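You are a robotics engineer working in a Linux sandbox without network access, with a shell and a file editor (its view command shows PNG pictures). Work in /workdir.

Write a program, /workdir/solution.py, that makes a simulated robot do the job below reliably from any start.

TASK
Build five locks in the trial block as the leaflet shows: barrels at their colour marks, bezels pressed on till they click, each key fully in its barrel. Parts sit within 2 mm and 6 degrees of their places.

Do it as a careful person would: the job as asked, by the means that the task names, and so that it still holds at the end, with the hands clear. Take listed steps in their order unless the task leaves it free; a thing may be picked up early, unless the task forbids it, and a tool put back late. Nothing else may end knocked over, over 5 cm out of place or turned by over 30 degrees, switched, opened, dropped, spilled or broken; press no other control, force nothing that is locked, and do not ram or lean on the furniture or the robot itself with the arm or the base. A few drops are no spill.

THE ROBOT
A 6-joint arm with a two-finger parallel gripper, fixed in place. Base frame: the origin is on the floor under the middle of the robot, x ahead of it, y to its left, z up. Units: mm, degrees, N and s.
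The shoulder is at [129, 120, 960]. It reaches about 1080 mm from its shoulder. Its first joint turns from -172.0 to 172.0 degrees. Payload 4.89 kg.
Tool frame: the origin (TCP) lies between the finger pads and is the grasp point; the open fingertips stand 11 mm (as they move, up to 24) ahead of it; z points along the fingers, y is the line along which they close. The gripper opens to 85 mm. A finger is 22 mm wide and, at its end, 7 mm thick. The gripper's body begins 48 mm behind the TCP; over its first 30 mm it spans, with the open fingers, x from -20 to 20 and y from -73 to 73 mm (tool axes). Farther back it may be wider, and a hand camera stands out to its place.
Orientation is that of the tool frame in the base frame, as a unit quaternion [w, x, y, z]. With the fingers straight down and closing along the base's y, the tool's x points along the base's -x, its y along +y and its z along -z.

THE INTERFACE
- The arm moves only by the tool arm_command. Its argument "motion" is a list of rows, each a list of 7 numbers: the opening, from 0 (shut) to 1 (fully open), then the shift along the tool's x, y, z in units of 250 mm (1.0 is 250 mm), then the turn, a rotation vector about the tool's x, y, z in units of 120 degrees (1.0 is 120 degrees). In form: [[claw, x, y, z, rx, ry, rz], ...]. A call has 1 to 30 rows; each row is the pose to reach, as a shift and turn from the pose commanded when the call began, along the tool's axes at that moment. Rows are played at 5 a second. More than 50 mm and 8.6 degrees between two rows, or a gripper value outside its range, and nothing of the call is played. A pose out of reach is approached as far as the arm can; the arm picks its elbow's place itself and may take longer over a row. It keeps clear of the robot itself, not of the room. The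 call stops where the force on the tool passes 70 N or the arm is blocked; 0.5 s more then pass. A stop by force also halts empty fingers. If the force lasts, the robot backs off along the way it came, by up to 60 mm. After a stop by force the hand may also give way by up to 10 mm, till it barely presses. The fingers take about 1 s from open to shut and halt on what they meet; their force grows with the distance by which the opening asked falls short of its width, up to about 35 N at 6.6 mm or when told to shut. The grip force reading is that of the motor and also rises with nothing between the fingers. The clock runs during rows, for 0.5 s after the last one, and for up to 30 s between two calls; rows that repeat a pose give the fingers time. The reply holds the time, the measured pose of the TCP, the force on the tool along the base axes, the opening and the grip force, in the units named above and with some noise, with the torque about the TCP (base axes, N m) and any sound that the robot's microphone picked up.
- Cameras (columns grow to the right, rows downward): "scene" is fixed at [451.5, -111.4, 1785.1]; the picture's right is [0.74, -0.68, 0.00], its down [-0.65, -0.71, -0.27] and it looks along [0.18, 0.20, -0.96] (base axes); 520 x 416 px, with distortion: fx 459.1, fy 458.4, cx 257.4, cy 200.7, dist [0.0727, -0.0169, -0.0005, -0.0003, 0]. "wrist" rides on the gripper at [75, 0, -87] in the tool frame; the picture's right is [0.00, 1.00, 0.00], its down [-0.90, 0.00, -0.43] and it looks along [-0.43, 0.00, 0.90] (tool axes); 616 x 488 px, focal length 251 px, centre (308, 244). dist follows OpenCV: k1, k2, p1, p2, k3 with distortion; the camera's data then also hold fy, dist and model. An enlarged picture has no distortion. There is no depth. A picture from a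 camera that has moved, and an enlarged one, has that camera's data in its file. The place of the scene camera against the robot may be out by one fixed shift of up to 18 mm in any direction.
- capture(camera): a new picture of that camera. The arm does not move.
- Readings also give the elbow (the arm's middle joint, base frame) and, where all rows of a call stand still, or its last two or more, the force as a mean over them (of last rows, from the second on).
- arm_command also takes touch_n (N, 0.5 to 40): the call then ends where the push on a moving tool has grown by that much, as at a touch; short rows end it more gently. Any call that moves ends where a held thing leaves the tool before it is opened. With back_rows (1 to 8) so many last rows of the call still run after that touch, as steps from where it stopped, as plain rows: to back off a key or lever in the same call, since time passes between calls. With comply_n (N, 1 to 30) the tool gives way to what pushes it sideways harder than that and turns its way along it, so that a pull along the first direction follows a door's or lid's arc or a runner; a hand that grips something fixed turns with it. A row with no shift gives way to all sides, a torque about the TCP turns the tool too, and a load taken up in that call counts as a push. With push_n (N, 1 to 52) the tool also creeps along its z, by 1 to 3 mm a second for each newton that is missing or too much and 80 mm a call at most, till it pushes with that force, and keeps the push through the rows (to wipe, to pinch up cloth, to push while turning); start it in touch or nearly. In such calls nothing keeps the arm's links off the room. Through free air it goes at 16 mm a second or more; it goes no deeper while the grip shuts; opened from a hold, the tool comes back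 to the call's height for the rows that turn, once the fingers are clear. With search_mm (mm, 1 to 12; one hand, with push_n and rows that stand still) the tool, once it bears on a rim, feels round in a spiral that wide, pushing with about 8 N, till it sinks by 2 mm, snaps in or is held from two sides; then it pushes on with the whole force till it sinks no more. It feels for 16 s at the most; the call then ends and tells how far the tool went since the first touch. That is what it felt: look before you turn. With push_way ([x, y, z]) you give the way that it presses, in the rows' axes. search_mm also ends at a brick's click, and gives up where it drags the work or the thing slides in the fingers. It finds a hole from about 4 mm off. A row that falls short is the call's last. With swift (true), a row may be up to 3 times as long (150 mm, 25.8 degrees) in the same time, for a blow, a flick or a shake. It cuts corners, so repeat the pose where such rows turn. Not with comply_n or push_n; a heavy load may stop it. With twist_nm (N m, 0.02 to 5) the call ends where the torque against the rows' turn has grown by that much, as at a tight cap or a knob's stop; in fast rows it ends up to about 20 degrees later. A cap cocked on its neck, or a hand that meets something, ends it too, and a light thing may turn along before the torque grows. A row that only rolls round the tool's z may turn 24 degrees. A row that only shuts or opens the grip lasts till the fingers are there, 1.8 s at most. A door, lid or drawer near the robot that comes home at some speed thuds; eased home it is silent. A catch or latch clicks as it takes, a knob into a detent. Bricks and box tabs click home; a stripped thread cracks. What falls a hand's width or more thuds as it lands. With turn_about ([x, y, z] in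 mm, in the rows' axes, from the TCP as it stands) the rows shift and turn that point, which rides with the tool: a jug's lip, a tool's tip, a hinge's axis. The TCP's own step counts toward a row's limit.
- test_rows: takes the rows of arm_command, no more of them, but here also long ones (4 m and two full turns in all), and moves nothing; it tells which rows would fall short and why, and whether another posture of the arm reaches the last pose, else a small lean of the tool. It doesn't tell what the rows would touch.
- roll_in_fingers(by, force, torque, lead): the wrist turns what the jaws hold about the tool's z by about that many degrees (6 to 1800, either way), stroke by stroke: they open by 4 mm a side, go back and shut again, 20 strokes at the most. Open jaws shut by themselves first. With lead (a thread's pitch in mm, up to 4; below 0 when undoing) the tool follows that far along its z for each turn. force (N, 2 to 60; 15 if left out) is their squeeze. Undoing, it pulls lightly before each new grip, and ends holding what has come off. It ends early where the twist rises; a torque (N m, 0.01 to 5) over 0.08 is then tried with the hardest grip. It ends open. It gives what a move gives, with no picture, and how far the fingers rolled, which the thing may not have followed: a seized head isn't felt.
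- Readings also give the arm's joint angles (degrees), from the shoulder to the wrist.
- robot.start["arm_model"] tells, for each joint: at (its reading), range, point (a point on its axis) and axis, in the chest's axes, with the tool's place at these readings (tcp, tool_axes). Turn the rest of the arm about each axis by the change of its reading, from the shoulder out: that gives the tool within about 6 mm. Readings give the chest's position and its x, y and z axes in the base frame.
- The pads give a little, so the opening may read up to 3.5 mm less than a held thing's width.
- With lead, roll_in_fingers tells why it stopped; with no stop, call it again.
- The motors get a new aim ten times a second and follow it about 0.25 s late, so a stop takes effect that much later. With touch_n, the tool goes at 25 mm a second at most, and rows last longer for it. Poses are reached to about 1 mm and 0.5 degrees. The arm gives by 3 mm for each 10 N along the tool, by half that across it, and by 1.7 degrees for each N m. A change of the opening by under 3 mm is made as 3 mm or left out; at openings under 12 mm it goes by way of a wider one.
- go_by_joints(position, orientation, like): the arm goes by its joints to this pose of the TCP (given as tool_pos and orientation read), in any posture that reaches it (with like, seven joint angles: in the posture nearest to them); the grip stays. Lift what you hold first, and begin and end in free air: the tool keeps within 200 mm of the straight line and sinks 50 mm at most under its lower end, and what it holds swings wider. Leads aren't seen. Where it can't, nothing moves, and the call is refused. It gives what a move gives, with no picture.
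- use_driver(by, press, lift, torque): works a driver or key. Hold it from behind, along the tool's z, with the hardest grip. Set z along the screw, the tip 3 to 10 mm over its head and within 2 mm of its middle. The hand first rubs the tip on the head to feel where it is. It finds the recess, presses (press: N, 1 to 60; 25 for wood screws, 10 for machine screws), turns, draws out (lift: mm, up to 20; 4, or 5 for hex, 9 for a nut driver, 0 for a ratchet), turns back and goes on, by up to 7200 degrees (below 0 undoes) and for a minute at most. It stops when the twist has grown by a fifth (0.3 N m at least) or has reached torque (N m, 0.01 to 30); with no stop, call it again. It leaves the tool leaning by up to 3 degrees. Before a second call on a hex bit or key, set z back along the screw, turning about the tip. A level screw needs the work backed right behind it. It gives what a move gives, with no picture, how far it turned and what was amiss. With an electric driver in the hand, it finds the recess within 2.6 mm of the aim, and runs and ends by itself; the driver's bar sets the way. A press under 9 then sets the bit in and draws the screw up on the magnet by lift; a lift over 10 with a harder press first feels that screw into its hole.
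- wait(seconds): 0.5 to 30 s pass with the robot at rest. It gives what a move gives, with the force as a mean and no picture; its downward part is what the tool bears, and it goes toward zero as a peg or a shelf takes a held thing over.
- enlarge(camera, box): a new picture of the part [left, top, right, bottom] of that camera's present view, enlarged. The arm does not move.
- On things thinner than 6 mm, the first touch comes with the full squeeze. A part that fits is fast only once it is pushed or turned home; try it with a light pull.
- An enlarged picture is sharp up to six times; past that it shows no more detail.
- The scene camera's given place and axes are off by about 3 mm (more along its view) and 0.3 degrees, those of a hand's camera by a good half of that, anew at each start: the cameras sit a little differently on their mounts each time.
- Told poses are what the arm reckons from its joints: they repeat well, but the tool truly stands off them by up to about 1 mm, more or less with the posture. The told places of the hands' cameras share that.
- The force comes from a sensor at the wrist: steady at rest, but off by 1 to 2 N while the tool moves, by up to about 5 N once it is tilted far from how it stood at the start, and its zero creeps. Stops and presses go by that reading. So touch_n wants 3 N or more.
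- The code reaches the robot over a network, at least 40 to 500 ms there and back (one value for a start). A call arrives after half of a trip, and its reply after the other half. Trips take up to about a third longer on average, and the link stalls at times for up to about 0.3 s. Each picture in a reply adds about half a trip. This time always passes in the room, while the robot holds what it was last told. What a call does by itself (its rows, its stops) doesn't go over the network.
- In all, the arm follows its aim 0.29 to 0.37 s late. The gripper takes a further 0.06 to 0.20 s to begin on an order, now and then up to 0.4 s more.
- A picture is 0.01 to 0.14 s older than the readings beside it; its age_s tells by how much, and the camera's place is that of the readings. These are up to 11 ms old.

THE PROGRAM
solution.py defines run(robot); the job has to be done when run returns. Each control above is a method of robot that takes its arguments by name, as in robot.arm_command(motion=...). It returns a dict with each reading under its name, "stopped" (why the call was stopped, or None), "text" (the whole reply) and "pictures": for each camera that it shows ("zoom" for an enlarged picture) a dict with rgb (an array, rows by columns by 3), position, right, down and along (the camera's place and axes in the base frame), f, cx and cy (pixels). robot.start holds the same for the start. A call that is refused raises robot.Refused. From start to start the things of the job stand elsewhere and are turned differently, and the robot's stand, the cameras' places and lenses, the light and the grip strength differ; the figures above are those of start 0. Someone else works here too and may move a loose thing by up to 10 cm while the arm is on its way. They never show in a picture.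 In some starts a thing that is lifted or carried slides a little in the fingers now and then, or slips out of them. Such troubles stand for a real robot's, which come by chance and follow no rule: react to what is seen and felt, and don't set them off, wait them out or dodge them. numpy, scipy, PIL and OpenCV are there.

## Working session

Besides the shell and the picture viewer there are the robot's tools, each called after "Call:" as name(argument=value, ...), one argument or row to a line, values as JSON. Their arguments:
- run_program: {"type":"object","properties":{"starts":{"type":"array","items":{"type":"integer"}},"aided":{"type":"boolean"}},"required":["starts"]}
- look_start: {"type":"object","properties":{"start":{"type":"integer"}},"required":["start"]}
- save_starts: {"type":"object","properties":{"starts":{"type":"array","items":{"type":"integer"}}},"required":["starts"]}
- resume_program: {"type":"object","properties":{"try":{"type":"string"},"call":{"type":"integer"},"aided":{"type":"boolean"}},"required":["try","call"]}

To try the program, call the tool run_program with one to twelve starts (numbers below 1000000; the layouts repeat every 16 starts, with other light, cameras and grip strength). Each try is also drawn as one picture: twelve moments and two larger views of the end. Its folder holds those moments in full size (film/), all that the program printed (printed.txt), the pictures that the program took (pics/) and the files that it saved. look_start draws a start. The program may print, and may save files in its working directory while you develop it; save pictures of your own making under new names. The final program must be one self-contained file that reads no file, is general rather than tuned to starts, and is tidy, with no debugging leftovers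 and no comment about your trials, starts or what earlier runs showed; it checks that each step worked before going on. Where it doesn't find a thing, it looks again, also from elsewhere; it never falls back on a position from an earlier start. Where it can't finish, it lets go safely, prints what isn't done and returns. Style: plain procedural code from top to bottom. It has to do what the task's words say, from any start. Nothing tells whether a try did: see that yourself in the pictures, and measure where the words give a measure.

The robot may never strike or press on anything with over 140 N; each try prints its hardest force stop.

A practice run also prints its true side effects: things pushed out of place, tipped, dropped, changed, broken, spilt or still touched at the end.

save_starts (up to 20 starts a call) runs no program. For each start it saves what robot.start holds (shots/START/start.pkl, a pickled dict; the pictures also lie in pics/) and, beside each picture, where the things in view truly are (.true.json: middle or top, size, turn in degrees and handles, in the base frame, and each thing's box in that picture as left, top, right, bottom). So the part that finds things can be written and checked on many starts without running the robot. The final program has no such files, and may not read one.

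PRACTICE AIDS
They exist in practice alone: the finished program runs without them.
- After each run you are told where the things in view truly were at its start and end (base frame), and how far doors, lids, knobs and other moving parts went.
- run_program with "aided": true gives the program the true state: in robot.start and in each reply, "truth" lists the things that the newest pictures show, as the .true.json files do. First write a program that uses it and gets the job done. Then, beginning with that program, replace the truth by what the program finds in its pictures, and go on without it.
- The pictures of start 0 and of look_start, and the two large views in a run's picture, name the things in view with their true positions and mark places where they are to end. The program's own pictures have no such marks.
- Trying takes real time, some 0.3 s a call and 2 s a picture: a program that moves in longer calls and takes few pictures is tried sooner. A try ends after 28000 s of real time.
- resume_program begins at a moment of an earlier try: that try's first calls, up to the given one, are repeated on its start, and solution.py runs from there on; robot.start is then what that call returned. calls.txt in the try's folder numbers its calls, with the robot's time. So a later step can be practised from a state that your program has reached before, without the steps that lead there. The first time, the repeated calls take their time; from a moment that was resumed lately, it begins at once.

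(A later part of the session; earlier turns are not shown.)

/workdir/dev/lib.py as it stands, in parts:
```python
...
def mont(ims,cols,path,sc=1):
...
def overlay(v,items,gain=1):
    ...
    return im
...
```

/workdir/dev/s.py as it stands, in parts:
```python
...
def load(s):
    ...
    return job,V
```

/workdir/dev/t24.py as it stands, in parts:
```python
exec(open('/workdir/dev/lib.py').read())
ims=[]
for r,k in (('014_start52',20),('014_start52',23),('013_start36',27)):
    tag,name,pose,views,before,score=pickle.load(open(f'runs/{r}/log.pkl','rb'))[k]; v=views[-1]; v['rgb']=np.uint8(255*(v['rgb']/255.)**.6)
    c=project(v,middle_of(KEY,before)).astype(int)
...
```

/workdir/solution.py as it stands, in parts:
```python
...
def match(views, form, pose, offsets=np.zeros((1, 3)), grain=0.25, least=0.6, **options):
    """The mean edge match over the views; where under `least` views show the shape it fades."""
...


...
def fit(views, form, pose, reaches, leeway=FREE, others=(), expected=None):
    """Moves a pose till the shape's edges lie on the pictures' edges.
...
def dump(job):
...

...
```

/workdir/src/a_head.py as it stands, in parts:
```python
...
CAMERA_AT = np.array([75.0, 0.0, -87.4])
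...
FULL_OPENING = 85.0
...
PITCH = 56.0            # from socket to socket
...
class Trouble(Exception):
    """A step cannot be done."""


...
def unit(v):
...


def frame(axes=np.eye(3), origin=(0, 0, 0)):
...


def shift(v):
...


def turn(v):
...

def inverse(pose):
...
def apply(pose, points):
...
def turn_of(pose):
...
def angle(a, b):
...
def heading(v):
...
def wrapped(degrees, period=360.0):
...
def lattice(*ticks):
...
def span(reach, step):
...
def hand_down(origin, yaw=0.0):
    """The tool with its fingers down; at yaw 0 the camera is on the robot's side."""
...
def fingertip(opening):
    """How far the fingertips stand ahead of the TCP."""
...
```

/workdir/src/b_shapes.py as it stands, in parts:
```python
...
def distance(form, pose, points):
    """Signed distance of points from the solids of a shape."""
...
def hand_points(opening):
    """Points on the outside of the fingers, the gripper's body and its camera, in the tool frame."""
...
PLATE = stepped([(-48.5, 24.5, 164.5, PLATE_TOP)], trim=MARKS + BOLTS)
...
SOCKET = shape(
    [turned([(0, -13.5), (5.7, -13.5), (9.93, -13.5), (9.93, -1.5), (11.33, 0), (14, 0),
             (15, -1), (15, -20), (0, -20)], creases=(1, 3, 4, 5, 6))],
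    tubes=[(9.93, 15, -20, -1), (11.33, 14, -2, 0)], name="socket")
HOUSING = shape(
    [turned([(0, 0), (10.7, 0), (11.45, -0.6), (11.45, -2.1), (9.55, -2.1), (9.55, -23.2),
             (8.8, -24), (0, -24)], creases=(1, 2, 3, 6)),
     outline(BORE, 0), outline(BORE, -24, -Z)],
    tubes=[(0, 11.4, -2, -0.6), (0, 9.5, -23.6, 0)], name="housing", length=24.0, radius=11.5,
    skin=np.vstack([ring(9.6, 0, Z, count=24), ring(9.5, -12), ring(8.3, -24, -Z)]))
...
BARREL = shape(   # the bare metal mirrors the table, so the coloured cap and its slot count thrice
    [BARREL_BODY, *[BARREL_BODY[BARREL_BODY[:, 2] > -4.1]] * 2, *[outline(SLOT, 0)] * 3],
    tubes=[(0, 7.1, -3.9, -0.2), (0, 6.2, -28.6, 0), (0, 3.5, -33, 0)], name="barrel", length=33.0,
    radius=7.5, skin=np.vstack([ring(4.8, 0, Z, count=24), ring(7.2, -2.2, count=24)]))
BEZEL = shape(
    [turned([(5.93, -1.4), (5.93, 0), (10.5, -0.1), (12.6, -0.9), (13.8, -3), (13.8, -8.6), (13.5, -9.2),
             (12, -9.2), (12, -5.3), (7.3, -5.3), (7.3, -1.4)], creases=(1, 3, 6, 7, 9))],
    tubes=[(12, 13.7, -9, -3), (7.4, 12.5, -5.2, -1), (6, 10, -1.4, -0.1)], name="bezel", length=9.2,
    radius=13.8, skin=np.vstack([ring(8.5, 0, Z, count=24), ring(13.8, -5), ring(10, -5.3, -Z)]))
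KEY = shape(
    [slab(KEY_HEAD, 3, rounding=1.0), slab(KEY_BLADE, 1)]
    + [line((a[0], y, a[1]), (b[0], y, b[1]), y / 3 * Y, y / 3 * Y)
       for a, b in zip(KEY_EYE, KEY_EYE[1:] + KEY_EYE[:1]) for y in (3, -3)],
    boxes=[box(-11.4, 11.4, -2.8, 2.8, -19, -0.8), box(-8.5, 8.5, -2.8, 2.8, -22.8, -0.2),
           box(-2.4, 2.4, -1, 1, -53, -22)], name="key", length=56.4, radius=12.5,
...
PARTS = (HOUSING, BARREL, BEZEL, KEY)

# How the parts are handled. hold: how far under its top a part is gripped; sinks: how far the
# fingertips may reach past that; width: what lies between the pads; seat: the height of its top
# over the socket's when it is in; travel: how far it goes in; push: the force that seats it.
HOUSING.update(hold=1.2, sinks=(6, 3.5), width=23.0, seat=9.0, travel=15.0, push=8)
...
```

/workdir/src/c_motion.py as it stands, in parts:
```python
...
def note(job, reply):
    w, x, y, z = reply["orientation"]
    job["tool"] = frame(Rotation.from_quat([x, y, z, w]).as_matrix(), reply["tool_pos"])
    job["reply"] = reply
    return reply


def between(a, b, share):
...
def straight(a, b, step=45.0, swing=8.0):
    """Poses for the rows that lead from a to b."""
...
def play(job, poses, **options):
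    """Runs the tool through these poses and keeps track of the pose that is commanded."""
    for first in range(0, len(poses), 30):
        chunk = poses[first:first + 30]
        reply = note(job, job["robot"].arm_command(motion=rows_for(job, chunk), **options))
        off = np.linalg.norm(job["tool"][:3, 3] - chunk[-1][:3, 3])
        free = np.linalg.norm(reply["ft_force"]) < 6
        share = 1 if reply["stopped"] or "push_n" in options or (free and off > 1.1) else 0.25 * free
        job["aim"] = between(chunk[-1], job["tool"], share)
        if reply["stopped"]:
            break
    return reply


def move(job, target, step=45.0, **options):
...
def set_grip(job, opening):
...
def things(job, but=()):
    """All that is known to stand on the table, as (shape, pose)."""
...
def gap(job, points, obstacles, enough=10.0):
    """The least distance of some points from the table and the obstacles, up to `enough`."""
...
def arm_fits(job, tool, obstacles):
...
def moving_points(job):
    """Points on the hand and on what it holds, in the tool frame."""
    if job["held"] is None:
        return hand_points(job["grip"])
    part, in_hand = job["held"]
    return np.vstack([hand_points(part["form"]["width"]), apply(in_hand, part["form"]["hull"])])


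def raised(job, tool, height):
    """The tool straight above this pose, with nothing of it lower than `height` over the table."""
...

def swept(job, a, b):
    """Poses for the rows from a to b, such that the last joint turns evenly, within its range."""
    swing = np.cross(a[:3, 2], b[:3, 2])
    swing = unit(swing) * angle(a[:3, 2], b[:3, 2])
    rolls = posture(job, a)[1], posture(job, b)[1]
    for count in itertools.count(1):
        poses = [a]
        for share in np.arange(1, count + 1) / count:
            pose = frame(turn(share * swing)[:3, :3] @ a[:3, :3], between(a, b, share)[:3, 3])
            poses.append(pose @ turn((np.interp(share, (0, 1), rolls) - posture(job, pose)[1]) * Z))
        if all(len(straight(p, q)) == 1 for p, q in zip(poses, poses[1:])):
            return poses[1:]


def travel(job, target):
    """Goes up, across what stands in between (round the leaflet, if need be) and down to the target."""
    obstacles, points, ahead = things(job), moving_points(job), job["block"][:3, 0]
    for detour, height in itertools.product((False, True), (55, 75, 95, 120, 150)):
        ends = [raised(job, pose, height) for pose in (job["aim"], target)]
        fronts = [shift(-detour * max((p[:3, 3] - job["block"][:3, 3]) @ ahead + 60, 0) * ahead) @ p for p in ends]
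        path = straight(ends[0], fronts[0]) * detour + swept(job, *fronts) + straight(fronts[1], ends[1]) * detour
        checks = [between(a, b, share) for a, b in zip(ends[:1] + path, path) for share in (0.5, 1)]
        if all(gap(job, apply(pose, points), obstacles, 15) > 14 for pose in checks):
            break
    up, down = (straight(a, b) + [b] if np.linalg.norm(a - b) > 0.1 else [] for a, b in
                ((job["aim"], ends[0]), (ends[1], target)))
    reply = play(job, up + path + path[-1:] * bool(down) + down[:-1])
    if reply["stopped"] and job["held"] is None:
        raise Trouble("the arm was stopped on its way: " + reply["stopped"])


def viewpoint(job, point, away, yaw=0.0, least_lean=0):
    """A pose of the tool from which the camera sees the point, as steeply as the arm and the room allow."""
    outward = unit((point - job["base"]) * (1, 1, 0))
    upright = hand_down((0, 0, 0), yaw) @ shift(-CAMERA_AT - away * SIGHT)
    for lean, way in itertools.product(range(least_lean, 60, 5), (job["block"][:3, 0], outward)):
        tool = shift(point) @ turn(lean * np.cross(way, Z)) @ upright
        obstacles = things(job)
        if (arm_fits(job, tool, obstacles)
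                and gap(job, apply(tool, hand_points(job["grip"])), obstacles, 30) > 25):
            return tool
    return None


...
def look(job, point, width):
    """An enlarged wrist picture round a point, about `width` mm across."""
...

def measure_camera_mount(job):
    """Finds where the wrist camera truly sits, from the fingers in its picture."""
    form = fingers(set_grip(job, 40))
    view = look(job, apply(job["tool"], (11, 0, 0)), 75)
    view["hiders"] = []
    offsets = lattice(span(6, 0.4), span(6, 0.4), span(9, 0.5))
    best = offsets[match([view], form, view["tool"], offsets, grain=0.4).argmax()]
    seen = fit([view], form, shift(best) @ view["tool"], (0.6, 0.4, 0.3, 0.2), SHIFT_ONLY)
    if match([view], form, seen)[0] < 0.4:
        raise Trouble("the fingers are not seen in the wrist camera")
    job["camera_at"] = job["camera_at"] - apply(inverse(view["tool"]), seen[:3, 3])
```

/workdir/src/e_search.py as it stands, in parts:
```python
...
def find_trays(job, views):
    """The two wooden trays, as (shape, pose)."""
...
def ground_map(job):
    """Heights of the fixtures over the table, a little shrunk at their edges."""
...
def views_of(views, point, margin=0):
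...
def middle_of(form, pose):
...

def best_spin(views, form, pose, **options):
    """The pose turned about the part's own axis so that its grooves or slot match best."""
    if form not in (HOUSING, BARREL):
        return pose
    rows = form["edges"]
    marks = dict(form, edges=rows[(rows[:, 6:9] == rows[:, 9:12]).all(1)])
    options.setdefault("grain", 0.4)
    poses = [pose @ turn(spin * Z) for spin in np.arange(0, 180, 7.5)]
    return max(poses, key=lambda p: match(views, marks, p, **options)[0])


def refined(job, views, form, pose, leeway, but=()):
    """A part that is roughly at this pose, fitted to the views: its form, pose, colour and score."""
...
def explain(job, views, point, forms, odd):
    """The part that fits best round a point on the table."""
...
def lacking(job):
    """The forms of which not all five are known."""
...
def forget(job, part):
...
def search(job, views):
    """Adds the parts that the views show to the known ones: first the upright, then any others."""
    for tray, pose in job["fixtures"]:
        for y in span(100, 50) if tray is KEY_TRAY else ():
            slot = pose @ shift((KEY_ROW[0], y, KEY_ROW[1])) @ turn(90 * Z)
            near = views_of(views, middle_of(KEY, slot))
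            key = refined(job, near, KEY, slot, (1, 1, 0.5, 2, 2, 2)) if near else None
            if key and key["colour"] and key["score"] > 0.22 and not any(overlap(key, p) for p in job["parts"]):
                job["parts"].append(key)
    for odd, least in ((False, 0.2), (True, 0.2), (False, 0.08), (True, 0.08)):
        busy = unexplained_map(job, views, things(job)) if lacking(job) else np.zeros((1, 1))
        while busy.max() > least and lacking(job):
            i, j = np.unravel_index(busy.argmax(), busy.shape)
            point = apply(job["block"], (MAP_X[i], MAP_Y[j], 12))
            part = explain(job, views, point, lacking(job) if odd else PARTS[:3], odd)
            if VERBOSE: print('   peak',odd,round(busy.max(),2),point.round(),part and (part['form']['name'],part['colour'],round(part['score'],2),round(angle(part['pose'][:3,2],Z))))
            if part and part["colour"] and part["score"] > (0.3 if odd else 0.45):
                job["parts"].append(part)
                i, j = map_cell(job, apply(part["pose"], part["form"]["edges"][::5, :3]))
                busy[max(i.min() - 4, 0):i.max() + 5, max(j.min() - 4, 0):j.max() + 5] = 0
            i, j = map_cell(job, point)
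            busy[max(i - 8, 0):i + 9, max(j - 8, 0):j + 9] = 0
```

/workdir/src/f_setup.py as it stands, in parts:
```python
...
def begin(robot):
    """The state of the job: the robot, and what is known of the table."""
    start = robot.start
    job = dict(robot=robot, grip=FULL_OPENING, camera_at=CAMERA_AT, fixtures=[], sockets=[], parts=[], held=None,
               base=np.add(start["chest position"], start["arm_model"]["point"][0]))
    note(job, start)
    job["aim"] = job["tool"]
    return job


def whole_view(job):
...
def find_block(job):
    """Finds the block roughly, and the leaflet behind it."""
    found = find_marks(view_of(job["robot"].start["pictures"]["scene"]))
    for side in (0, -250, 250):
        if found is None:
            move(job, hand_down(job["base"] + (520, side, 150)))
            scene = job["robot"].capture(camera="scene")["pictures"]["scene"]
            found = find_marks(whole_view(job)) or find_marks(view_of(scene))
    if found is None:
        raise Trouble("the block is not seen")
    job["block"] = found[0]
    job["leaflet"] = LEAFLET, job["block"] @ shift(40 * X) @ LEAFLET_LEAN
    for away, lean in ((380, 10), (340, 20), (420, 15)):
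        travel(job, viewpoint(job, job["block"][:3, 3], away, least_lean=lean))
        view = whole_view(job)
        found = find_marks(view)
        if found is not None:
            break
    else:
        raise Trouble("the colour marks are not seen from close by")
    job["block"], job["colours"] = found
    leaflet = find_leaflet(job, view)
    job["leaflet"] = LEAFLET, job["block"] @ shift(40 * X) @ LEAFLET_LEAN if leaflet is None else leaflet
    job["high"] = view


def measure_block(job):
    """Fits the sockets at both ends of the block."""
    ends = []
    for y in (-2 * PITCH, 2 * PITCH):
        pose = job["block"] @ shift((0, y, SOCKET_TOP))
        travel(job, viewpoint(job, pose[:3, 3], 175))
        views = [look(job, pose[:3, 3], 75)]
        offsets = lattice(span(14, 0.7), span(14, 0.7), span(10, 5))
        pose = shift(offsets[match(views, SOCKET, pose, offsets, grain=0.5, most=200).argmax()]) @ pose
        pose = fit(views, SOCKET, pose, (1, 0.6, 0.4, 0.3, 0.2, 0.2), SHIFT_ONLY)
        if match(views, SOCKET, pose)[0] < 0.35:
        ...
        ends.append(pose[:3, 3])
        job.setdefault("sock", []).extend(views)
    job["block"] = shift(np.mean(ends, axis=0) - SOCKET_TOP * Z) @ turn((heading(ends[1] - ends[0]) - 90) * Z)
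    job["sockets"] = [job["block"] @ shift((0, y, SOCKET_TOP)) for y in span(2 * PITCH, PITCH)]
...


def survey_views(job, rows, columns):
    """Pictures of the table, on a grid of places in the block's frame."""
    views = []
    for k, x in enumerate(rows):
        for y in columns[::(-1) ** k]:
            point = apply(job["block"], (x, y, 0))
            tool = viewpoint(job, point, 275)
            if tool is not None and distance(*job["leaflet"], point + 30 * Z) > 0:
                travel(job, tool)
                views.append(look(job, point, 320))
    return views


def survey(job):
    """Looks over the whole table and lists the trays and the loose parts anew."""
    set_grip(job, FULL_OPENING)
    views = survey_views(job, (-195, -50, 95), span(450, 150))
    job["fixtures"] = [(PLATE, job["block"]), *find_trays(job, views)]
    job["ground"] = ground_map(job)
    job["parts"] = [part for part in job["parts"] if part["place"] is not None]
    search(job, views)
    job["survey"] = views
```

View /workdir/pics/a.png

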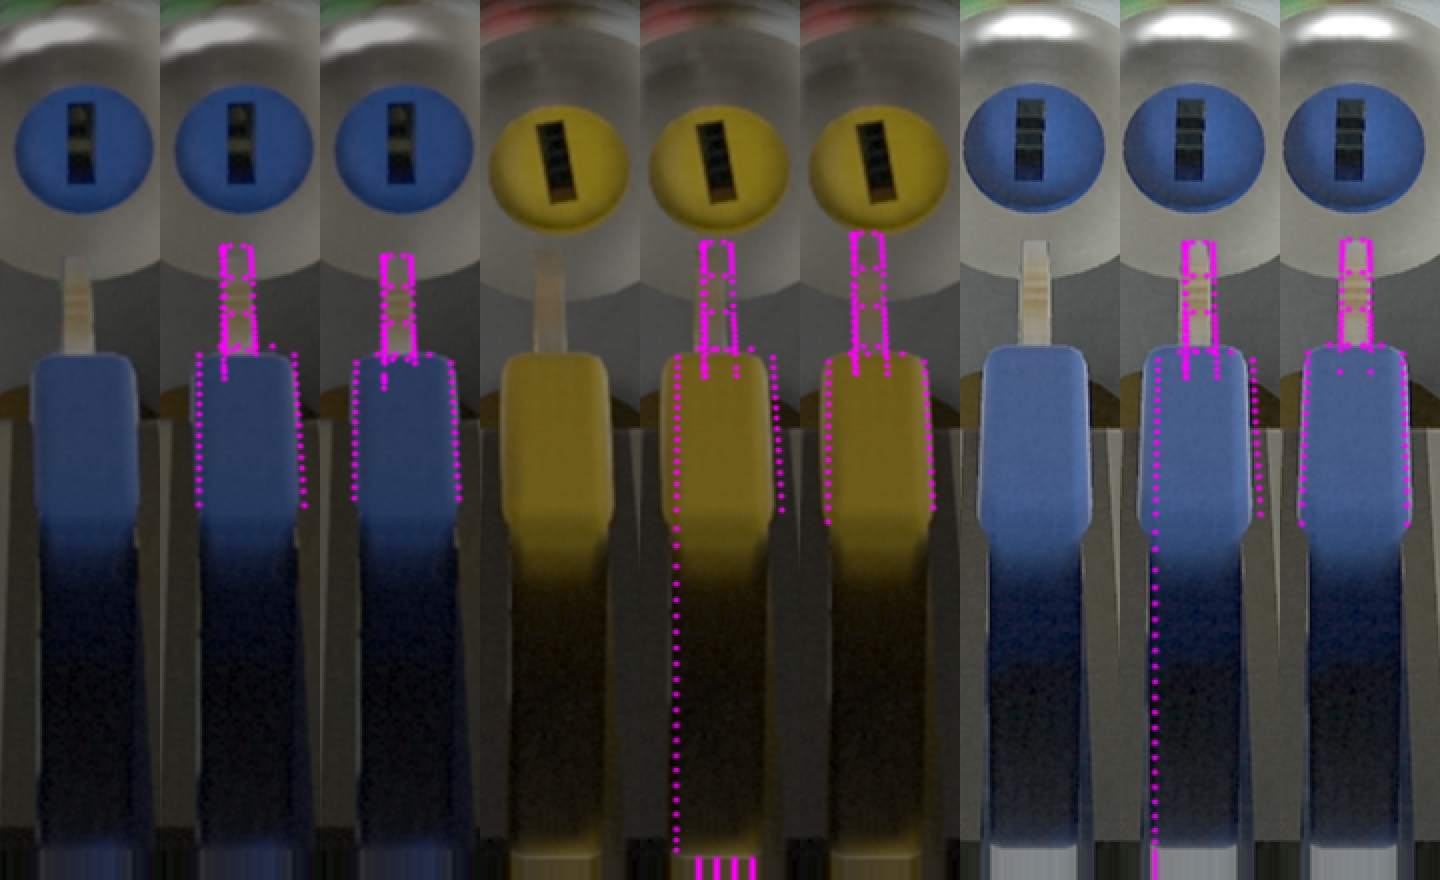

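```bash
cd /workdir; python3 - <<'E'
s=open('src/b_shapes.py').read()
s=s[:s.index("\n\n# How the parts are handled")]
s+='''


def grip(hold, width, sinks, tilts=span(70, 5), spins=np.arange(0, 360, 10), sides=(0, -5, 5, -8.5, 8.5)):
    """Where a part may be gripped.

    hold: how far under its top. width: what lies between the pads. sinks: how far the fingertips
    reach past the hold. tilts, spins: the tool's turn against the part. sides: the pads' offset.
    """
    return dict(hold=hold, width=width, sinks=sinks, tilts=tilts, spins=spins, sides=sides)


# seat: the height of a part's top over the socket's when it is home. travel: how far it goes in.
# proud: how far short of home it is let go. push: the force with which it is put in.
FROM_BELOW = np.r_[-180:-84:5, 85:180:5]
HOUSING.update(seat=9.1, travel=15.0, proud=0.0, push=8,
               grips=[grip(1.2, 22.9, (5.5, 3.5)), grip(17, 19.1, (4, 1), FROM_BELOW, sides=(0,))])
BARREL.update(seat=13.0, travel=29.0, proud=0.0, push=8,
              grips=[grip(2.3, 14.5, (4.5, 3, 0.7)), grip(18, 12.4, (4, 1), FROM_BELOW, sides=(0,))])
BEZEL.update(seat=14.9, travel=7.5, proud=1.4, push=8, grips=[grip(5.3, 27.6, (2.2, 1), span(180, 5))])
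KEY.update(seat=40.1, travel=29.4, proud=0.0, push=15,
           grips=[grip(8, 6.0, (8, 4), spins=(0, 180)), grip(11, 24.0, (4, 1.8, 0.3), span(120, 5), (90, 270))])
'''
open('src/b_shapes.py','w').write(s)

s=open('src/a_head.py').read()
s=s.replace('''    """A step cannot be done."""
''','''    """The job cannot go on."""


class Mishap(Exception):
    """An attempt went wrong; its arguments are the reason and the points to look at again."""
''')
open('src/a_head.py','w').write(s)

s=open('src/c_motion.py').read()
s=s.replace('''    job["reply"] = reply
''','''    job["reply"] = reply
    job["clicks"] += sum("snap" in text or "click" in text
                         for text in reply["text"].splitlines() if text.startswith("heard"))
''')
s=s.replace('''        if reply["stopped"]:
            break
    return reply
''','''        if reply["stopped"] and job["held"] and "touch_n" not in options:
            note(job, job["robot"].wait(seconds=0.7))
        if job["held"] and job["reply"]["opening"] < job["held"]["width"] - 5:
            held, job["held"] = job["held"], None
            raise Mishap(f"a {held['form']['name']} slipped out of the fingers", (job["tool"] @ held["pose"])[:3, 3])
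        if reply["stopped"]:
            break
    return reply
''')
s=s.replace('''    if job["held"] is None:
        return hand_points(job["grip"])
    part, in_hand = job["held"]
    return np.vstack([hand_points(part["form"]["width"]), apply(in_hand, part["form"]["hull"])])
''','''    held = job["held"]
    if held is None:
        return hand_points(job["grip"])
    return np.vstack([hand_points(held["width"]), apply(held["pose"], held["form"]["hull"])])
''')
s=s.replace("def swept(job, a, b):","def swept(job, a, b, step):").replace("len(straight(p, q)) == 1","len(straight(p, q, step)) == 1")
a=s.index("def travel(");b=s.index("def viewpoint(")
s=s[:a]+'''def travel(job, target):
    """Goes up, across what stands in between (round the leaflet, if need be) and down to the target."""
    obstacles, points, ahead = things(job), moving_points(job), job["block"][:3, 0]
    step = 25.0 if job["held"] else 45.0
    for detour, height in itertools.product((False, True), (46, 60, 80, 100, 125, 150)):
        ends = [raised(job, pose, height) for pose in (job["aim"], target)]
        fronts = [shift(-detour * max((p[:3, 3] - job["block"][:3, 3]) @ ahead + 60, 0) * ahead) @ p for p in ends]
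        path = (straight(ends[0], fronts[0], step) * detour + swept(job, *fronts, step)
                + straight(fronts[1], ends[1], step) * detour)
        checks = [between(a, b, share) for a, b in zip(ends[:1] + path, path) for share in (0.5, 1)]
        if all(gap(job, apply(pose, points), obstacles, 15) > 14 for pose in checks):
            break
    up, down = (straight(a, b, step) + [b] if np.linalg.norm(a - b) > 0.1 else [] for a, b in
                ((job["aim"], ends[0]), (ends[1], target)))
    reply = play(job, up + path + path[-1:] * bool(down) + down[:-1])
    if reply["stopped"] or np.linalg.norm(job["tool"][:3, 3] - target[:3, 3]) > 8:
        raise Mishap("the arm did not get where it was sent", job["tool"][:3, 3])


'''+s[b:]
s=s.replace('''def measure_camera_mount(job):''','''def views_from(job, point, away, width, leans=(0,)):
    """Pictures of a point, taken with the hand at several leans."""
    views = []
    for lean in leans:
        tool = viewpoint(job, point, away, least_lean=lean)
        if tool is not None:
            travel(job, tool)
            views.append(look(job, point, width))
    return views


def measure_camera_mount(job):''')
s=s.replace('''def viewpoint(job, point, away, yaw=0.0, least_lean=0):''','''def viewpoint(job, point, away, least_lean=0):''').replace("hand_down((0, 0, 0), yaw) @ shift(-CAMERA_AT","hand_down((0, 0, 0)) @ shift(-CAMERA_AT")
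open('src/c_motion.py','w').write(s)

s=open('src/e_search.py').read()
s=''.join(l for l in s.splitlines(True) if 'VERBOSE' not in l)
s=s.replace('''            if part and part["colour"] and part["score"] > (0.3 if odd else 0.45):
''','''            ghost = any(np.linalg.norm((point - spot)[:2]) < 20 for spot in job["ghosts"])
            if part and part["colour"] and part["score"] > (0.5 if ghost else 0.3 if odd else 0.45):
''')
open('src/e_search.py','w').write(s)

s=open('src/f_setup.py').read()
s=s.replace('''held=None,
               base=''','''held=None,
               ghosts=[], clicks=0, base=''')
s=s.replace('''    job["high"] = view
''','').replace('''        job.setdefault("sock", []).extend(views)
''','')
s=s.replace('''        travel(job, viewpoint(job, pose[:3, 3], 175))
        views = [look(job, pose[:3, 3], 75)]
''','''        views = views_from(job, pose[:3, 3], 175, 75)
''')
s=s.replace('''        travel(job, viewpoint(job, job["block"][:3, 3], away, least_lean=lean))
        view = whole_view(job)
''','''        travel(job, viewpoint(job, job["block"][:3, 3], away, least_lean=lean))
        view = whole_view(job)
''')
a=s.index("def survey_views(")
s=s[:a]+'''def survey_views(job, rows, columns):
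    """Pictures of the table, on a grid of places in the block's frame."""
    job["grip"], views = FULL_OPENING, []
    for k, x in enumerate(rows):
        for y in columns[::(-1) ** k]:
            point = apply(job["block"], (x, y, 0))
            if distance(*job["leaflet"], point + 30 * Z) > 0:
                views += views_from(job, point, 275, 320)
    return views


def update_parts(job, views):
    """Drops the loose parts that the views no longer show, and adds those that are new in them."""
    for part in [part for part in job["parts"] if part["place"] is None]:
        near = views_of(views, middle_of(part["form"], part["pose"]), margin=25)
        if near:
            seen = refined(job, near, part["form"], part["pose"], (1.5, 1.5, 0.5, 1, 1, 5), [part])
            if seen["score"] < (0.22 if part["form"] is KEY else 0.35) or seen["colour"] != part["colour"]:
                forget(job, part)
    search(job, views)


def survey(job):
    """Looks over the whole table and lists the trays and the loose parts anew."""
    views = survey_views(job, (-195, -50, 95), span(450, 150))
    job["fixtures"] = [(PLATE, job["block"]), *find_trays(job, views)]
    job["ground"] = ground_map(job)
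    update_parts(job, views)


def look_around(job, point):
    """Looks anew at the table round a point."""
    x, y, _ = apply(inverse(job["block"]), point)
    update_parts(job, survey_views(job, np.clip(x, -140, 40) + np.array([-70, 70]), y + span(100, 100)))
'''
open('src/f_setup.py','w').write(s)
E
cat > src/g_handle.py <<'E'


# ---------------------------------------------------------------- planning a grasp

def seat(job, form, place, yaw=90):
    """The pose of a part that is home."""
    return job["sockets"][place] @ shift(form["seat"] * Z) @ turn(yaw * Z)


def awkwardness(tool):
    """Grows with the tool's lean and with its turn away from the robot."""
    lean = angle(tool[:3, 2], -Z) / 20
    return lean + lean ** 2 + ((heading(tool[:3, 1]) - 90 + 180) % 360 / 90 - 2) ** 2


def room(job, tool, openings, obstacles):
    """The hand's least distance from the obstacles, at these openings; its body counts as stouter."""
    if not (arm_fits(job, tool, obstacles) and arm_fits(job, shift(70 * Z) @ tool, [])):
        return -1.0
    hand = np.vstack([hand_points(opening) for opening in openings])
    body = gap(job, apply(tool, hand[hand[:, 2] < -35]), obstacles, 12) - 6
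    return min(body, gap(job, apply(tool, hand[hand[:, 2] >= -35]), obstacles, 6)) if body > 0 else body


def release_height(job, tool, width, most, obstacles):
    """How far short of its goal a part must be let go for the fingers to stay clear, or None."""
    heights = [short for short in (0, 2, 4, 6, 9, 12, 15, 18) if short <= most]
    if room(job, shift(heights[-1] * Z) @ tool, (width, width + 7), obstacles) < 0.9:
        return None
    return next(short for short in heights if room(job, shift(short * Z) @ tool, (width, width + 7), obstacles) >= 0.9)


def grasps(part):
    """The ways to grip a part from above, the handiest first, as (cost, grip, turn, sink, side)."""
    form, options = part["form"], []
    downhill = heading(part["pose"][2, :3]) if form is not KEY and abs(part["pose"][2, 2]) < 0.995 else 0
    for rank, how in enumerate(form["grips"]):
        for spin, tilt in itertools.product(np.add(how["spins"], downhill), how["tilts"]):
            hand = turn(spin * Z) @ shift(-how["hold"] * Z) @ turn((180 + tilt) * Y)
            tool = part["pose"] @ hand
            if tool[2, 2] < -0.45 and abs(tool[2, 1]) < 0.45:
                cost = awkwardness(tool) + 10 * abs(tool[2, 1]) + 3 * rank
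                options += [(cost + k + abs(side) / 4, how, hand, sink, side)
                            for k, sink in enumerate(how["sinks"]) for side in how["sides"]]
    return sorted(options, key=lambda option: option[0])


def plan(job, part, goals, any_spin, early=0.0):
    """The best way to take a part to one of the goals, or None.

    With any_spin the part's turn about its own axis is free. It may be let go `early` mm short.
    """
    obstacles, best, releases = things(job, [part]), None, {}
    for cost, how, hand, sink, side in grasps(part):
        if best and cost > best["cost"]:
            break
        width, grasp = how["width"], hand @ shift((side, 0, sink - fingertip(how["width"])))
        unspin = turn((90 - heading(grasp[:3, 1])) * any_spin * Z)
        ends = [(cost + 1.3 * awkwardness(goal @ unspin @ grasp), goal @ unspin) for goal in goals
                if goal[2] @ unspin @ grasp[:, 2] < -0.3]
        ends = sorted((end for end in ends if not best or end[0] < best["cost"]), key=lambda end: end[0])
        tool = part["pose"] @ grasp
        if not ends or room(job, tool, (width, width + 6), obstacles) < 0.9:
            continue
        for total, goal in ends:
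            key = np.round(goal @ grasp + 1e-4, 2).tobytes()
            if key not in releases:
                releases[key] = release_height(job, goal @ grasp, width, early, obstacles)
            if releases[key] is not None:
                spare = 12 if room(job, tool, (width + 14,), obstacles) > 0.9 else 7
                points = apply(tool, hand_points(width + spare))
                sideways = gap(job, points[points[:, 2] > points[:, 2].min() + 2.5], obstacles, 6)
                total += 0.5 * (6 - sideways) + (spare < 12) + releases[key] / 6
                if not best or total < best["cost"]:
                    best = dict(cost=total, grasp=grasp, width=width, spare=spare, goal=goal)
                break
    return best


def free_spots(job):
    """Places on the table with the most room round them."""
    spots = apply(job["block"], lattice(np.arange(-200, 60, 20), span(400, 20), [0]))
    clear = np.min([distance(form, pose, spots + 4 * Z) for form, pose in things(job)], axis=0)
    merit = np.minimum(clear, 80) - 0.1 * np.abs(np.linalg.norm((spots - job["base"])[:, :2], axis=1) - 680)
    for _ in range(3):
        best = spots[merit.argmax()]
        merit[np.linalg.norm(spots - best, axis=1) < 100] = -np.inf
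        yield best


def laid(form, spot, tilt):
    """Poses in which a part rests on a spot of the table, tilted from upright by so much."""
    pose = turn(tilt * (X if form is KEY else Y)) @ shift(form["length"] / 2 * Z)
    pose = shift(-apply(pose, form["hull"])[:, 2].min() * Z) @ pose
    return [shift(spot) @ turn(yaw * Z) @ pose for yaw in range(0, 360, 30)]


# ---------------------------------------------------------------- taking and putting

def descend(job, target, force=4):
    """Goes down slowly to the target; tells whether a touch ended it early."""
    return bool(move(job, target, 2.5, touch_n=force)["stopped"])


def push(job, force, rows=5, **options):
    """Presses straight down with this force."""
    play(job, [job["aim"]] * rows, push_n=force, push_way=[float(v) for v in -job["aim"][2, :3]], **options)


def pick(job, part, way, views):
    """Grips a part, after a last look at it."""
    form, middle = part["form"], middle_of(part["form"], part["pose"])
    job["grip"] = way["width"] + way["spare"]
    travel(job, shift(45 * Z) @ part["pose"] @ way["grasp"])
    view = look(job, middle, 75)
    seen = refined(job, views + [view], form, part["pose"], (1, 1, 0.4, 0.5, 0.5, 5), [part])
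    if match([view], form, seen["pose"], others=things(job, [part])[1:])[0] < 0.2:
        forget(job, part)
        raise Mishap(f"a {form['name']} is no longer where it was", middle)
    hold = apply(way["grasp"], (0, 0, fingertip(way["width"])))
    tool = shift(apply(seen["pose"], hold) - apply(part["pose"], hold)) @ part["pose"] @ way["grasp"]
    move(job, shift(20 * Z) @ tool, touch_n=6)
    if job["reply"]["stopped"] or descend(job, tool):
        if job["tool"][2, 3] > tool[2, 3] + 2.5:
            move(job, shift(45 * Z) @ tool)
            raise Mishap(f"the fingers met something on the way to a {form['name']}", middle)
        move(job, shift(0.9 * Z) @ job["tool"])
    opening = set_grip(job, 0)
    if not -4.5 < opening - way["width"] < 2:
        set_grip(job, max(opening, way["width"]) + way["spare"])
        move(job, shift(45 * Z) @ tool)
        raise Mishap(f"the fingers did not close on the {form['name']}", middle)
    landed = apply(inverse(job["tool"]), tool[:3, 3]) * (1, 0, 1)
    job["held"] = dict(form=form, width=way["width"], pose=shift(landed) @ inverse(way["grasp"]), origin=seen["pose"])
    forget(job, part)


def measure_hold(job, view, spin_known):
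    """Finds how the held part sits in the fingers, also if it has slid."""
    held = job["held"]
    form, axes = held["form"], np.kron(np.eye(2), view["tool"][:3, :3])
    leeway = (1.5, 0.3, 1, 0.3, 4, 0.5) if held["width"] < 10 else (1.5, 0.5, 1, 1, 5, 3)
    stiffness = axes @ np.diag(1 / np.square(leeway)) @ axes.T
    pads = shift(fingertip(held["width"]) * Z - 4 * Z)
    slides = lattice(span(7, 0.5), [0], span(7, 0.5))
    guesses = []
    for tilt in span(24, 6):
        pose = view["tool"] @ pads @ turn(tilt * Y) @ inverse(pads) @ held["pose"]
        scores = match([view], form, pose, slides @ axes[:3, :3].T, grain=0.4, most=250)
        scores -= 0.012 * np.linalg.norm(slides, axis=1) + 0.004 * abs(tilt)
        guesses.append((scores.max(), shift(axes[:3, :3] @ slides[scores.argmax()]) @ pose))
    fits = []
    for pose in (view["tool"] @ held["pose"], max(guesses, key=lambda guess: guess[0])[1]):
        pose = fit([view], form, pose, (1.5, 1, 0.7), stiffness)
        if spin_known:
            pose = best_spin([view], form, pose, span(21, 3))
        pose = fit([view], form, pose, (0.7, 0.5, 0.35, 0.25), stiffness)
        fits.append((match([view], form, pose)[0] - 0.08 * len(fits), pose))
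    score, pose = max(fits, key=lambda found: found[0])
    if score > 0.2:
        held["pose"] = inverse(view["tool"]) @ pose
    return score


def aim(job, goal, spin_known, under=None):
    """Brings the held part over its goal and gives the tool's pose there, corrected by a picture."""
    held = job["held"]
    form = held["form"]
    for _ in range(3):
        before, hover = held["pose"], shift((form["travel"] + 20) * Z) @ goal
        travel(job, hover @ inverse(before))
        view = look(job, middle_of(form, hover) - 10 * Z, 90)
        measure_hold(job, view, spin_known)
        if angle(before[:3, 2], held["pose"][:3, 2]) < 4 and np.linalg.norm((before - held["pose"])[:3, 3]) < 3:
            break
    if under is not None:
        others = [(form, view["tool"] @ held["pose"]), *(t for t in things(job)[1:] if t[1] is not under[1])]
        seen = fit([view], *under, (1.2, 0.8, 0.5, 0.35, 0.25), (0.8, 0.8, 0.3, 0.01, 0.01, 3), others)
        if match([view], under[0], seen, others=others)[0] > 0.3:
            goal = shift((seen[:3, 3] - under[1][:3, 3]) * (1, 1, 0)) @ goal
    return goal @ inverse(held["pose"])


def insert(job, goal, spin_known, under):
    """Lowers the held part into its place, feeling for the way in if it meets the rim."""
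    form = job["held"]["form"]
    for _ in range(3):
        tool = aim(job, goal, spin_known, under)
        short = release_height(job, tool, job["held"]["width"], max(form["travel"] - 6, 0), things(job))
        if short is None:
            break
        move(job, shift((form["travel"] + 4) * Z) @ tool)
        descend(job, shift((short or -0.7) * Z) @ tool)
        left = job["tool"][2, 3] - tool[2, 3]
        if left > max(form["travel"] - 7, short + 1.5):
            push(job, form["push"], rows=3, search_mm=2.5)
        if left > short + 1.5 or form is KEY:
            push(job, form["push"], rows=7)
            push(job, 1, rows=3)
        if job["tool"][2, 3] - tool[2, 3] < max(form["travel"] - 6, short + 2):
            return
    raise Mishap(f"a {form['name']} does not go in", goal[:3, 3])


def let_go(job):
    width, job["held"] = job["held"]["width"], None
    set_grip(job, width + 7)
    move(job, shift(40 * Z) @ job["aim"], 20)


def set_down(job, goal):
    """Puts the held part down gently."""
    form = job["held"]["form"]
    tool = aim(job, goal, False)
    move(job, shift((form["travel"] + 4) * Z) @ tool)
    descend(job, shift(-1.5 * Z) @ tool)
    let_go(job)
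    job["parts"].append(dict(form=form, pose=goal, colour=job["colour"], score=0.4, place=None))


def press(job, part):
    """Presses a part home with the shut fingers; tells whether it clicked."""
    top, clicks = part["pose"][:3, 3], job["clicks"]
    outward = unit((top - job["base"]) * (1, 1, 0))
    tools = [shift(top) @ turn(lean * np.cross(outward, Z)) @ hand_down(fingertip(0) * Z) for lean in range(0, 30, 3)]
    tool = next((tool for tool in tools if arm_fits(job, tool, things(job))), tools[0])
    job["grip"] = 0.0
    travel(job, shift(22 * Z) @ tool)
    set_grip(job, 0)
    descend(job, shift(-2 * Z) @ tool)
    for force in (28, 42):
        if job["clicks"] == clicks:
            push(job, force, rows=7)
    push(job, 1, rows=3)
    move(job, shift(30 * Z) @ tool, 15)
    job["grip"] = 50.0
    return job["clicks"] > clicks
E
cat > src/h_job.py <<'E'


# ---------------------------------------------------------------- the job

def colour_for(job, form, place):
    return job["colours"][place] if form in (BARREL, KEY) else "grey"


def home(job, form, place):
    """The part of this form that is home in a place, or None."""
    return next((part for part in job["parts"] if part["form"] is form and part["place"] == place), None)


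def off_axis(job, part, place):
    return np.linalg.norm((middle_of(part["form"], part["pose"]) - job["sockets"][place][:3, 3])[:2])


def inspect(job, part):
    """Looks at a loose part from close by and corrects what is known of it; gives the views."""
    form, point = part["form"], middle_of(part["form"], part["pose"])
    upright = part["pose"][2, 2] > 0.995
    job["grip"] = max(job["grip"], 50.0)
    views = views_from(job, point, 200, 120, (0,) if upright else (25, 0))
    forget(job, part)
    if not views:
        raise Mishap(f"a {form['name']} lies where the camera cannot get to")
    seen = refined(job, views, form, part["pose"], (2, 2, 0.3, 0.5, 0.5, 10) if upright else (2, 2, 1, 5, 5, 10))
    doubtful = seen["score"] < (0.4 if form is KEY else 0.55) or seen["colour"] != part["colour"]
    if doubtful or not upright:
        views = views_from(job, point, 200, 120, (25,) if upright else ()) + views
        found = [refined(job, views, form, seen["pose"], (2, 2, 1, 3, 3, 10)),
                 explain(job, views, point, PARTS if doubtful else [form], odd=True)]
        seen = max(filter(None, found), key=lambda guess: guess["score"])
    if seen["score"] < 0.33 or not seen["colour"]:
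        job["ghosts"].append(point)
        raise Mishap(f"no {form['name']} is found where one was seen", point)
    colour = part["colour"]
    part.update(seen)
    job["parts"].append(part)
    if (part["form"]["name"], part["colour"]) != (form["name"], colour):
        raise Mishap(f"what seemed a {colour} {form['name']} is a {part['colour']} {part['form']['name']}")
    return views


def check_seat(job, form, place, clicked=False):
    """Looks at what was put into a place and lists it, as home if it is; gives the part, if it is there."""
    goal = seat(job, form, place)
    job["grip"] = max(job["grip"], 50.0)
    views = views_from(job, goal[:3, 3], 175, 80, (28, 0))
    heights = np.outer(np.arange(-1.5, form["travel"], 0.4), Z)
    pose = shift(heights[match(views, form, goal, heights, grain=0.4, others=things(job)[1:]).argmax()]) @ goal
    part = refined(job, views, form, pose, (0.8, 0.8, 2, 2, 2, 10)) if views else None
    if part is None or part["score"] < 0.35:
        return None
    error = inverse(goal) @ part["pose"]
    spun = form is not BEZEL and abs(wrapped(heading(error[:3, 0]), 180)) > 3
    high = error[2, 3] > (1.3 if clicked or form is not BEZEL else -np.inf)
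    if not (spun or high or angle(error[:3, 2], Z) > 4) and part["colour"] == colour_for(job, form, place):
        part["place"] = place
    job["parts"].append(part)
    return part


def lay_aside(job, part, views):
    """Sets a part down on a free spot: upright if the hand can turn it so, else lying."""
    form = part["form"]
    for tilts in ((88, -88),) if form is KEY else ((0,), (87, -87)):
        for spot in free_spots(job):
            way = plan(job, part, [goal for tilt in tilts for goal in laid(form, spot, tilt)], form is not KEY)
            if way:
                job["colour"] = part["colour"]
                pick(job, part, way, views)
                set_down(job, way["goal"])
                return True
    return False


def make_room(job, part, views):
    """Lays a part that cannot go straight to its place aside, or else its nearest neighbour."""
    if not lay_aside(job, part, views):
        others = [other for other in job["parts"] if other is not part and other["place"] is None]
        other = min(others, key=lambda p: np.linalg.norm((p["pose"] - part["pose"])[:3, 3]), default=None)
        if other is None or not lay_aside(job, other, inspect(job, other)):
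            raise Mishap(f"a {part['form']['name']} cannot be gripped", part["pose"][:3, 3])


def choose(job, form, place):
    """The loose part that is best taken for a place, or None."""
    def effort(part):
        near = off_axis(job, part, place)
        return (near > 20) * 10 + near / 300 + 3 * (part["pose"][2, 2] < 0.98) - 2 * part["score"] + 4 * part.get("tries", 0)
    return min((part for part in job["parts"] if part["form"] is form and part["place"] is None
                and part["colour"] == colour_for(job, form, place)), key=effort, default=None)


def install(job, form, place):
    """One attempt to bring a part home."""
    part = choose(job, form, place)
    if part is None:
        return survey(job)
    for other in job["parts"]:
        if other["place"] is None and other is not part and off_axis(job, other, place) < 24:
            return make_room(job, other, inspect(job, other))
    part["tries"] = part.get("tries", 0) + 1
    error = inverse(seat(job, form, place)) @ part["pose"]
    if form in (BEZEL, KEY) and np.hypot(*error[:2, 3]) < 2.5 and error[2, 2] > 0.995 and error[2, 3] < form["travel"] - 3:
        clicked = press(job, part)
        forget(job, part)
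    else:
        views = inspect(job, part)
        spin_known = form is KEY or (form is not BEZEL and part["pose"][2, 2] > 0.7)
        goals = [shift(form["proud"] * Z) @ seat(job, form, place, yaw)
                 for yaw in ((90, -90) if spin_known else range(0, 360, 15))]
        way = plan(job, part, goals, not spin_known, early=max(form["travel"] - 6, 0))
        if way is None:
            return make_room(job, part, views)
        under = home(job, BARREL if form is KEY else HOUSING, place)
        job["colour"] = part["colour"]
        pick(job, part, way, views)
        insert(job, way["goal"], spin_known, (under["form"], under["pose"]) if under else (SOCKET, job["sockets"][place]))
        let_go(job)
        clicked = False
    if check_seat(job, form, place, clicked) is None:
        raise Mishap(f"the {form['name']} is not in its place", job["sockets"][place][:3, 3])


def recover(job, form, place, points):
    """Empties the hand after a mishap and looks again where it happened."""
    if job["held"]:
        set_down(job, job["held"]["origin"])
    for point in points:
        near = np.linalg.norm((point - job["sockets"][place][:3, 3])[:2]) < 40
        if not (near and form in lacking(job) and check_seat(job, form, place)):
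            look_around(job, point)


def build(job):
    """Works through the steps in their order, with several attempts at each."""
    attempts = {(k, place): 0 for k in range(len(PARTS)) for place in range(5)}
    while True:
        steps = [(k, count // 3, place) for (k, place), count in attempts.items() if count < 9
                 and not home(job, PARTS[k], place) and (k == 0 or home(job, PARTS[k - 1], place))]
        if not steps:
            return
        k, _, place = min(steps)
        attempts[k, place] += 1
        try:
            install(job, PARTS[k], place)
        except Mishap as mishap:
            print("Trying again:", mishap.args[0])
            try:
                recover(job, PARTS[k], place, mishap.args[1:])
            except Mishap as further:
                print("Trying again:", further.args[0])


def run(robot):
    job = begin(robot)
    try:
        find_block(job)
        measure_camera_mount(job)
        measure_block(job)
        survey(job)
        build(job)
    except (Trouble, Mishap, robot.Refused) as trouble:
        print("Stopped:", trouble.args[0])
    missing = [f"{form['name']} {place + 1}" for form in PARTS for place in range(5) if not home(job, form, place)]
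    print("Not done: " + ", ".join(missing) if missing else "All five locks are built.")
    job["grip"] = FULL_OPENING
    move(job, shift(80 * Z) @ job["aim"])
E
python3 - <<'E'
s=open('/workdir/src/e_search.py').read()
s=s.replace("def best_spin(views, form, pose, **options):","def best_spin(views, form, pose, spins=np.arange(0, 180, 7.5), **options):").replace("for spin in np.arange(0, 180, 7.5)]","for spin in spins]")
open('/workdir/src/e_search.py','w').write(s)
s=open('/workdir/src/f_setup.py').read()
s=s.replace('''    ends = []
    for y in (-2 * PITCH''','''    job["grip"], ends = FULL_OPENING, []
    for y in (-2 * PITCH''')
open('/workdir/src/f_setup.py','w').write(s)
E
cat > dev/log.py <<'E'


import pickle,time,sys,traceback
LOG=[]; JOB={}; SURVEYS=[]
np.set_printoptions(precision=1,suppress=True,linewidth=170)
def T(): return '%4.0f'%JOB['job']['reply']['time_s']
def caller(n=2): return sys._getframe(n).f_code.co_name
def log(tag,form,pose,views,before,score,*a):
    d=inverse(before)@pose
    print(f"{T()} #{len(LOG):<3} {tag} {form['name']}",pose[:3,3].round(1),'d',(pose-before)[:3,3],'turn',turn_of(d).round(1),'tilt %.1f yaw %.1f score %.2f'%(angle(pose[:3,2],Z),wrapped(heading(pose[:3,0]),180),score),*a)
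    LOG.append((tag,form['name'],pose,[dict(v,fields={},rgb=cv2.imencode('.jpg',v['rgb'],[1,96])[1]) for v in views],before,score))
def wrap(name):
    def deco(g):
        f=globals()[name]; globals()[name]=lambda *a,**k:g(f,*a,**k)
    return deco
@wrap('begin')
def _(f,robot): JOB['job']=f(robot); return JOB['job']
@wrap('refined')
def _(f,job,views,form,pose,*a,**k):
    r=f(job,views,form,pose,*a,**k); c=caller(3)
    if c in('inspect','pick','check_seat','final_check'): log(c,form,r['pose'],views,pose,r['score'],r['colour'],*(['h %.1f'%(r['pose'][2,3]-job['sockets'][0][2,3]-form['seat'])] if c!='inspect' and c!='pick' else []))
    return r
@wrap('explain')
def _(f,job,views,point,forms,odd,*a,**k):
    r=f(job,views,point,forms,odd,*a,**k); c=caller(3)
    if r and c!='search': log('explain',r['form'],r['pose'],views,r['pose'],r['score'],r['colour'])
    elif odd: print('      peak',point.round(),r and (r['form']['name'],r['colour'],round(float(r['score']),2),round(angle(r['pose'][:3,2],Z))))
    return r
@wrap('measure_hold')
def _(f,job,view,*a):
    b=job['held']['pose']; r=f(job,view,*a); log('held',job['held']['form'],view['tool']@job['held']['pose'],[view],view['tool']@b,r,'open',job['reply']['opening']); return r
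@wrap('aim')
def _(f,job,goal,*a):
    r=f(job,goal,*a); JOB['ref']=r; print('      target',((r@job['held']['pose'])-goal)[:3,3]); return r
@wrap('plan')
def _(f,job,part,*a,**k):
    t=time.time(); r=f(job,part,*a,**k)
    if r:
        p,g=part['pose']@r['grasp'],r['goal']@r['grasp']
        print('      plan %.1fs cost %.1f spare %d w %.0f pick tilt %.0f yaw %.0f put tilt %.0f yaw %.0f'%(time.time()-t,r['cost'],r['spare'],r['width'],angle(p[:3,2],-Z),wrapped(heading(p[:3,1])-90),angle(g[:3,2],-Z),wrapped(heading(g[:3,1])-90)),inverse(r['grasp'])[:3,3])
    else: print('      plan %.1fs NONE'%(time.time()-t))
    return r
@wrap('descend')
def _(f,job,target,*a):
    r=f(job,target,*a); c=caller(3); ref=JOB['ref'] if c in('insert','set_down') else target
    if r or c!='pick': print('      down',c,(job['tool']-ref)[:3,3],job['reply']['ft_force'],'TOUCH' if r else '')
    if c=='press': JOB['ref']=shift(2*Z)@target
    return r
@wrap('push')
def _(f,job,force,*a,**k):
    n=job['clicks']; f(job,force,*a,**k); r=job['reply']
    if force>1.5 or job['clicks']>n: print('      push',force,'SEARCH' if 'search_mm' in k else '',(job['tool']-JOB['ref'])[:3,3],r['ft_force'],'click' if job['clicks']>n else '',(r['stopped'] or '')[:70])
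@wrap('note')
def _(f,job,reply):
    r=f(job,reply); s=reply.get('stopped'); h=[l for l in reply['text'].splitlines() if l.startswith('heard') and 'snap' not in l]
    if (s and 'as was asked' not in s and 'sank' not in s) or h: print(T(),'  STOP',s,h,reply['tool_pos'],reply['opening'],reply['ft_force'])
    return r
@wrap('update_parts')
def _(f,job,views):
    t=time.time(); old=list(job['parts']); state=pickle.dumps({k:v for k,v in job.items() if k not in('robot','reply')}); f(job,views)
    SURVEYS.append((state,[dict(v,fields={},rgb=cv2.imencode('.jpg',v['rgb'],[1,97])[1]) for v in views]))
    d=lambda p:f"{p['form']['name'][:3]}{(p['colour'] or '-')[0]}{p['score']:.2f}"+(f"/{angle(p['pose'][:3,2],Z):.0f}" if p['pose'][2,2]<.99 else '')+(str(middle_of(p['form'],p['pose']).round()) if old else '')
    print(T(),'SURVEY %d views %.0fs'%(len(views),time.time()-t),'gone',*[d(p) for p in old if not any(p is q for q in job['parts'])],'new',*[d(p) for p in job['parts'] if not any(p is q for q in old)],'lacking',[x['name'] for x in lacking(job)])
@wrap('install')
def _(f,job,form,place): print(T(),'==',form['name'],place); return f(job,form,place)
@wrap('run')
def _(f,robot):
    try: f(robot)
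    finally:
        pickle.dump(LOG,open('log.pkl','wb')); pickle.dump(SURVEYS,open('surveys.pkl','wb'))
        job=JOB['job']; print('block',job['block'][:3,3],round(heading(job['block'][:3,0]),1)); print('.'*1200)
E
cat > dev/show.py <<'E'
exec(open('/workdir/dev/lib.py').read())
L=pickle.load(open(sys.argv[1]+'/log.pkl','rb')); F={f['name']:f for f in (*PARTS,SOCKET)}
ims=[]; sc=float(sys.argv[2]); cols=int(sys.argv[3])
for k in (map(int,sys.argv[4:]) if sys.argv[4:] else range(len(L))):
    tag,name,pose,views,before,score=L[k]; v=dict(views[-1])
    if v['rgb'].ndim<3: v['rgb']=cv2.imdecode(v['rgb'],1)
    v['rgb']=np.uint8(255*(v['rgb']/255.)**.75)
    im=overlay(v,[(F[name],pose)]); cv2.putText(im,f'{k} {tag} {score:.2f}',(5,25),0,.9,(0,255,255),2); ims.append(cv2.resize(im,(616,488)))
mont(ims,cols,'/workdir/pics/a.png',sc)
E
cat > mk.sh <<'E'
#!/bin/sh
cd /workdir; cat src/*.py dev/log.py "$@" > solution.py; python3 -m pyflakes solution.py 2>/dev/null | grep -v "redefinition\|imported but" ; python3 -c "import ast;ast.parse(open('solution.py').read())"
E
chmod +x mk.sh; ./mk.sh
```

```text
(no output)
```

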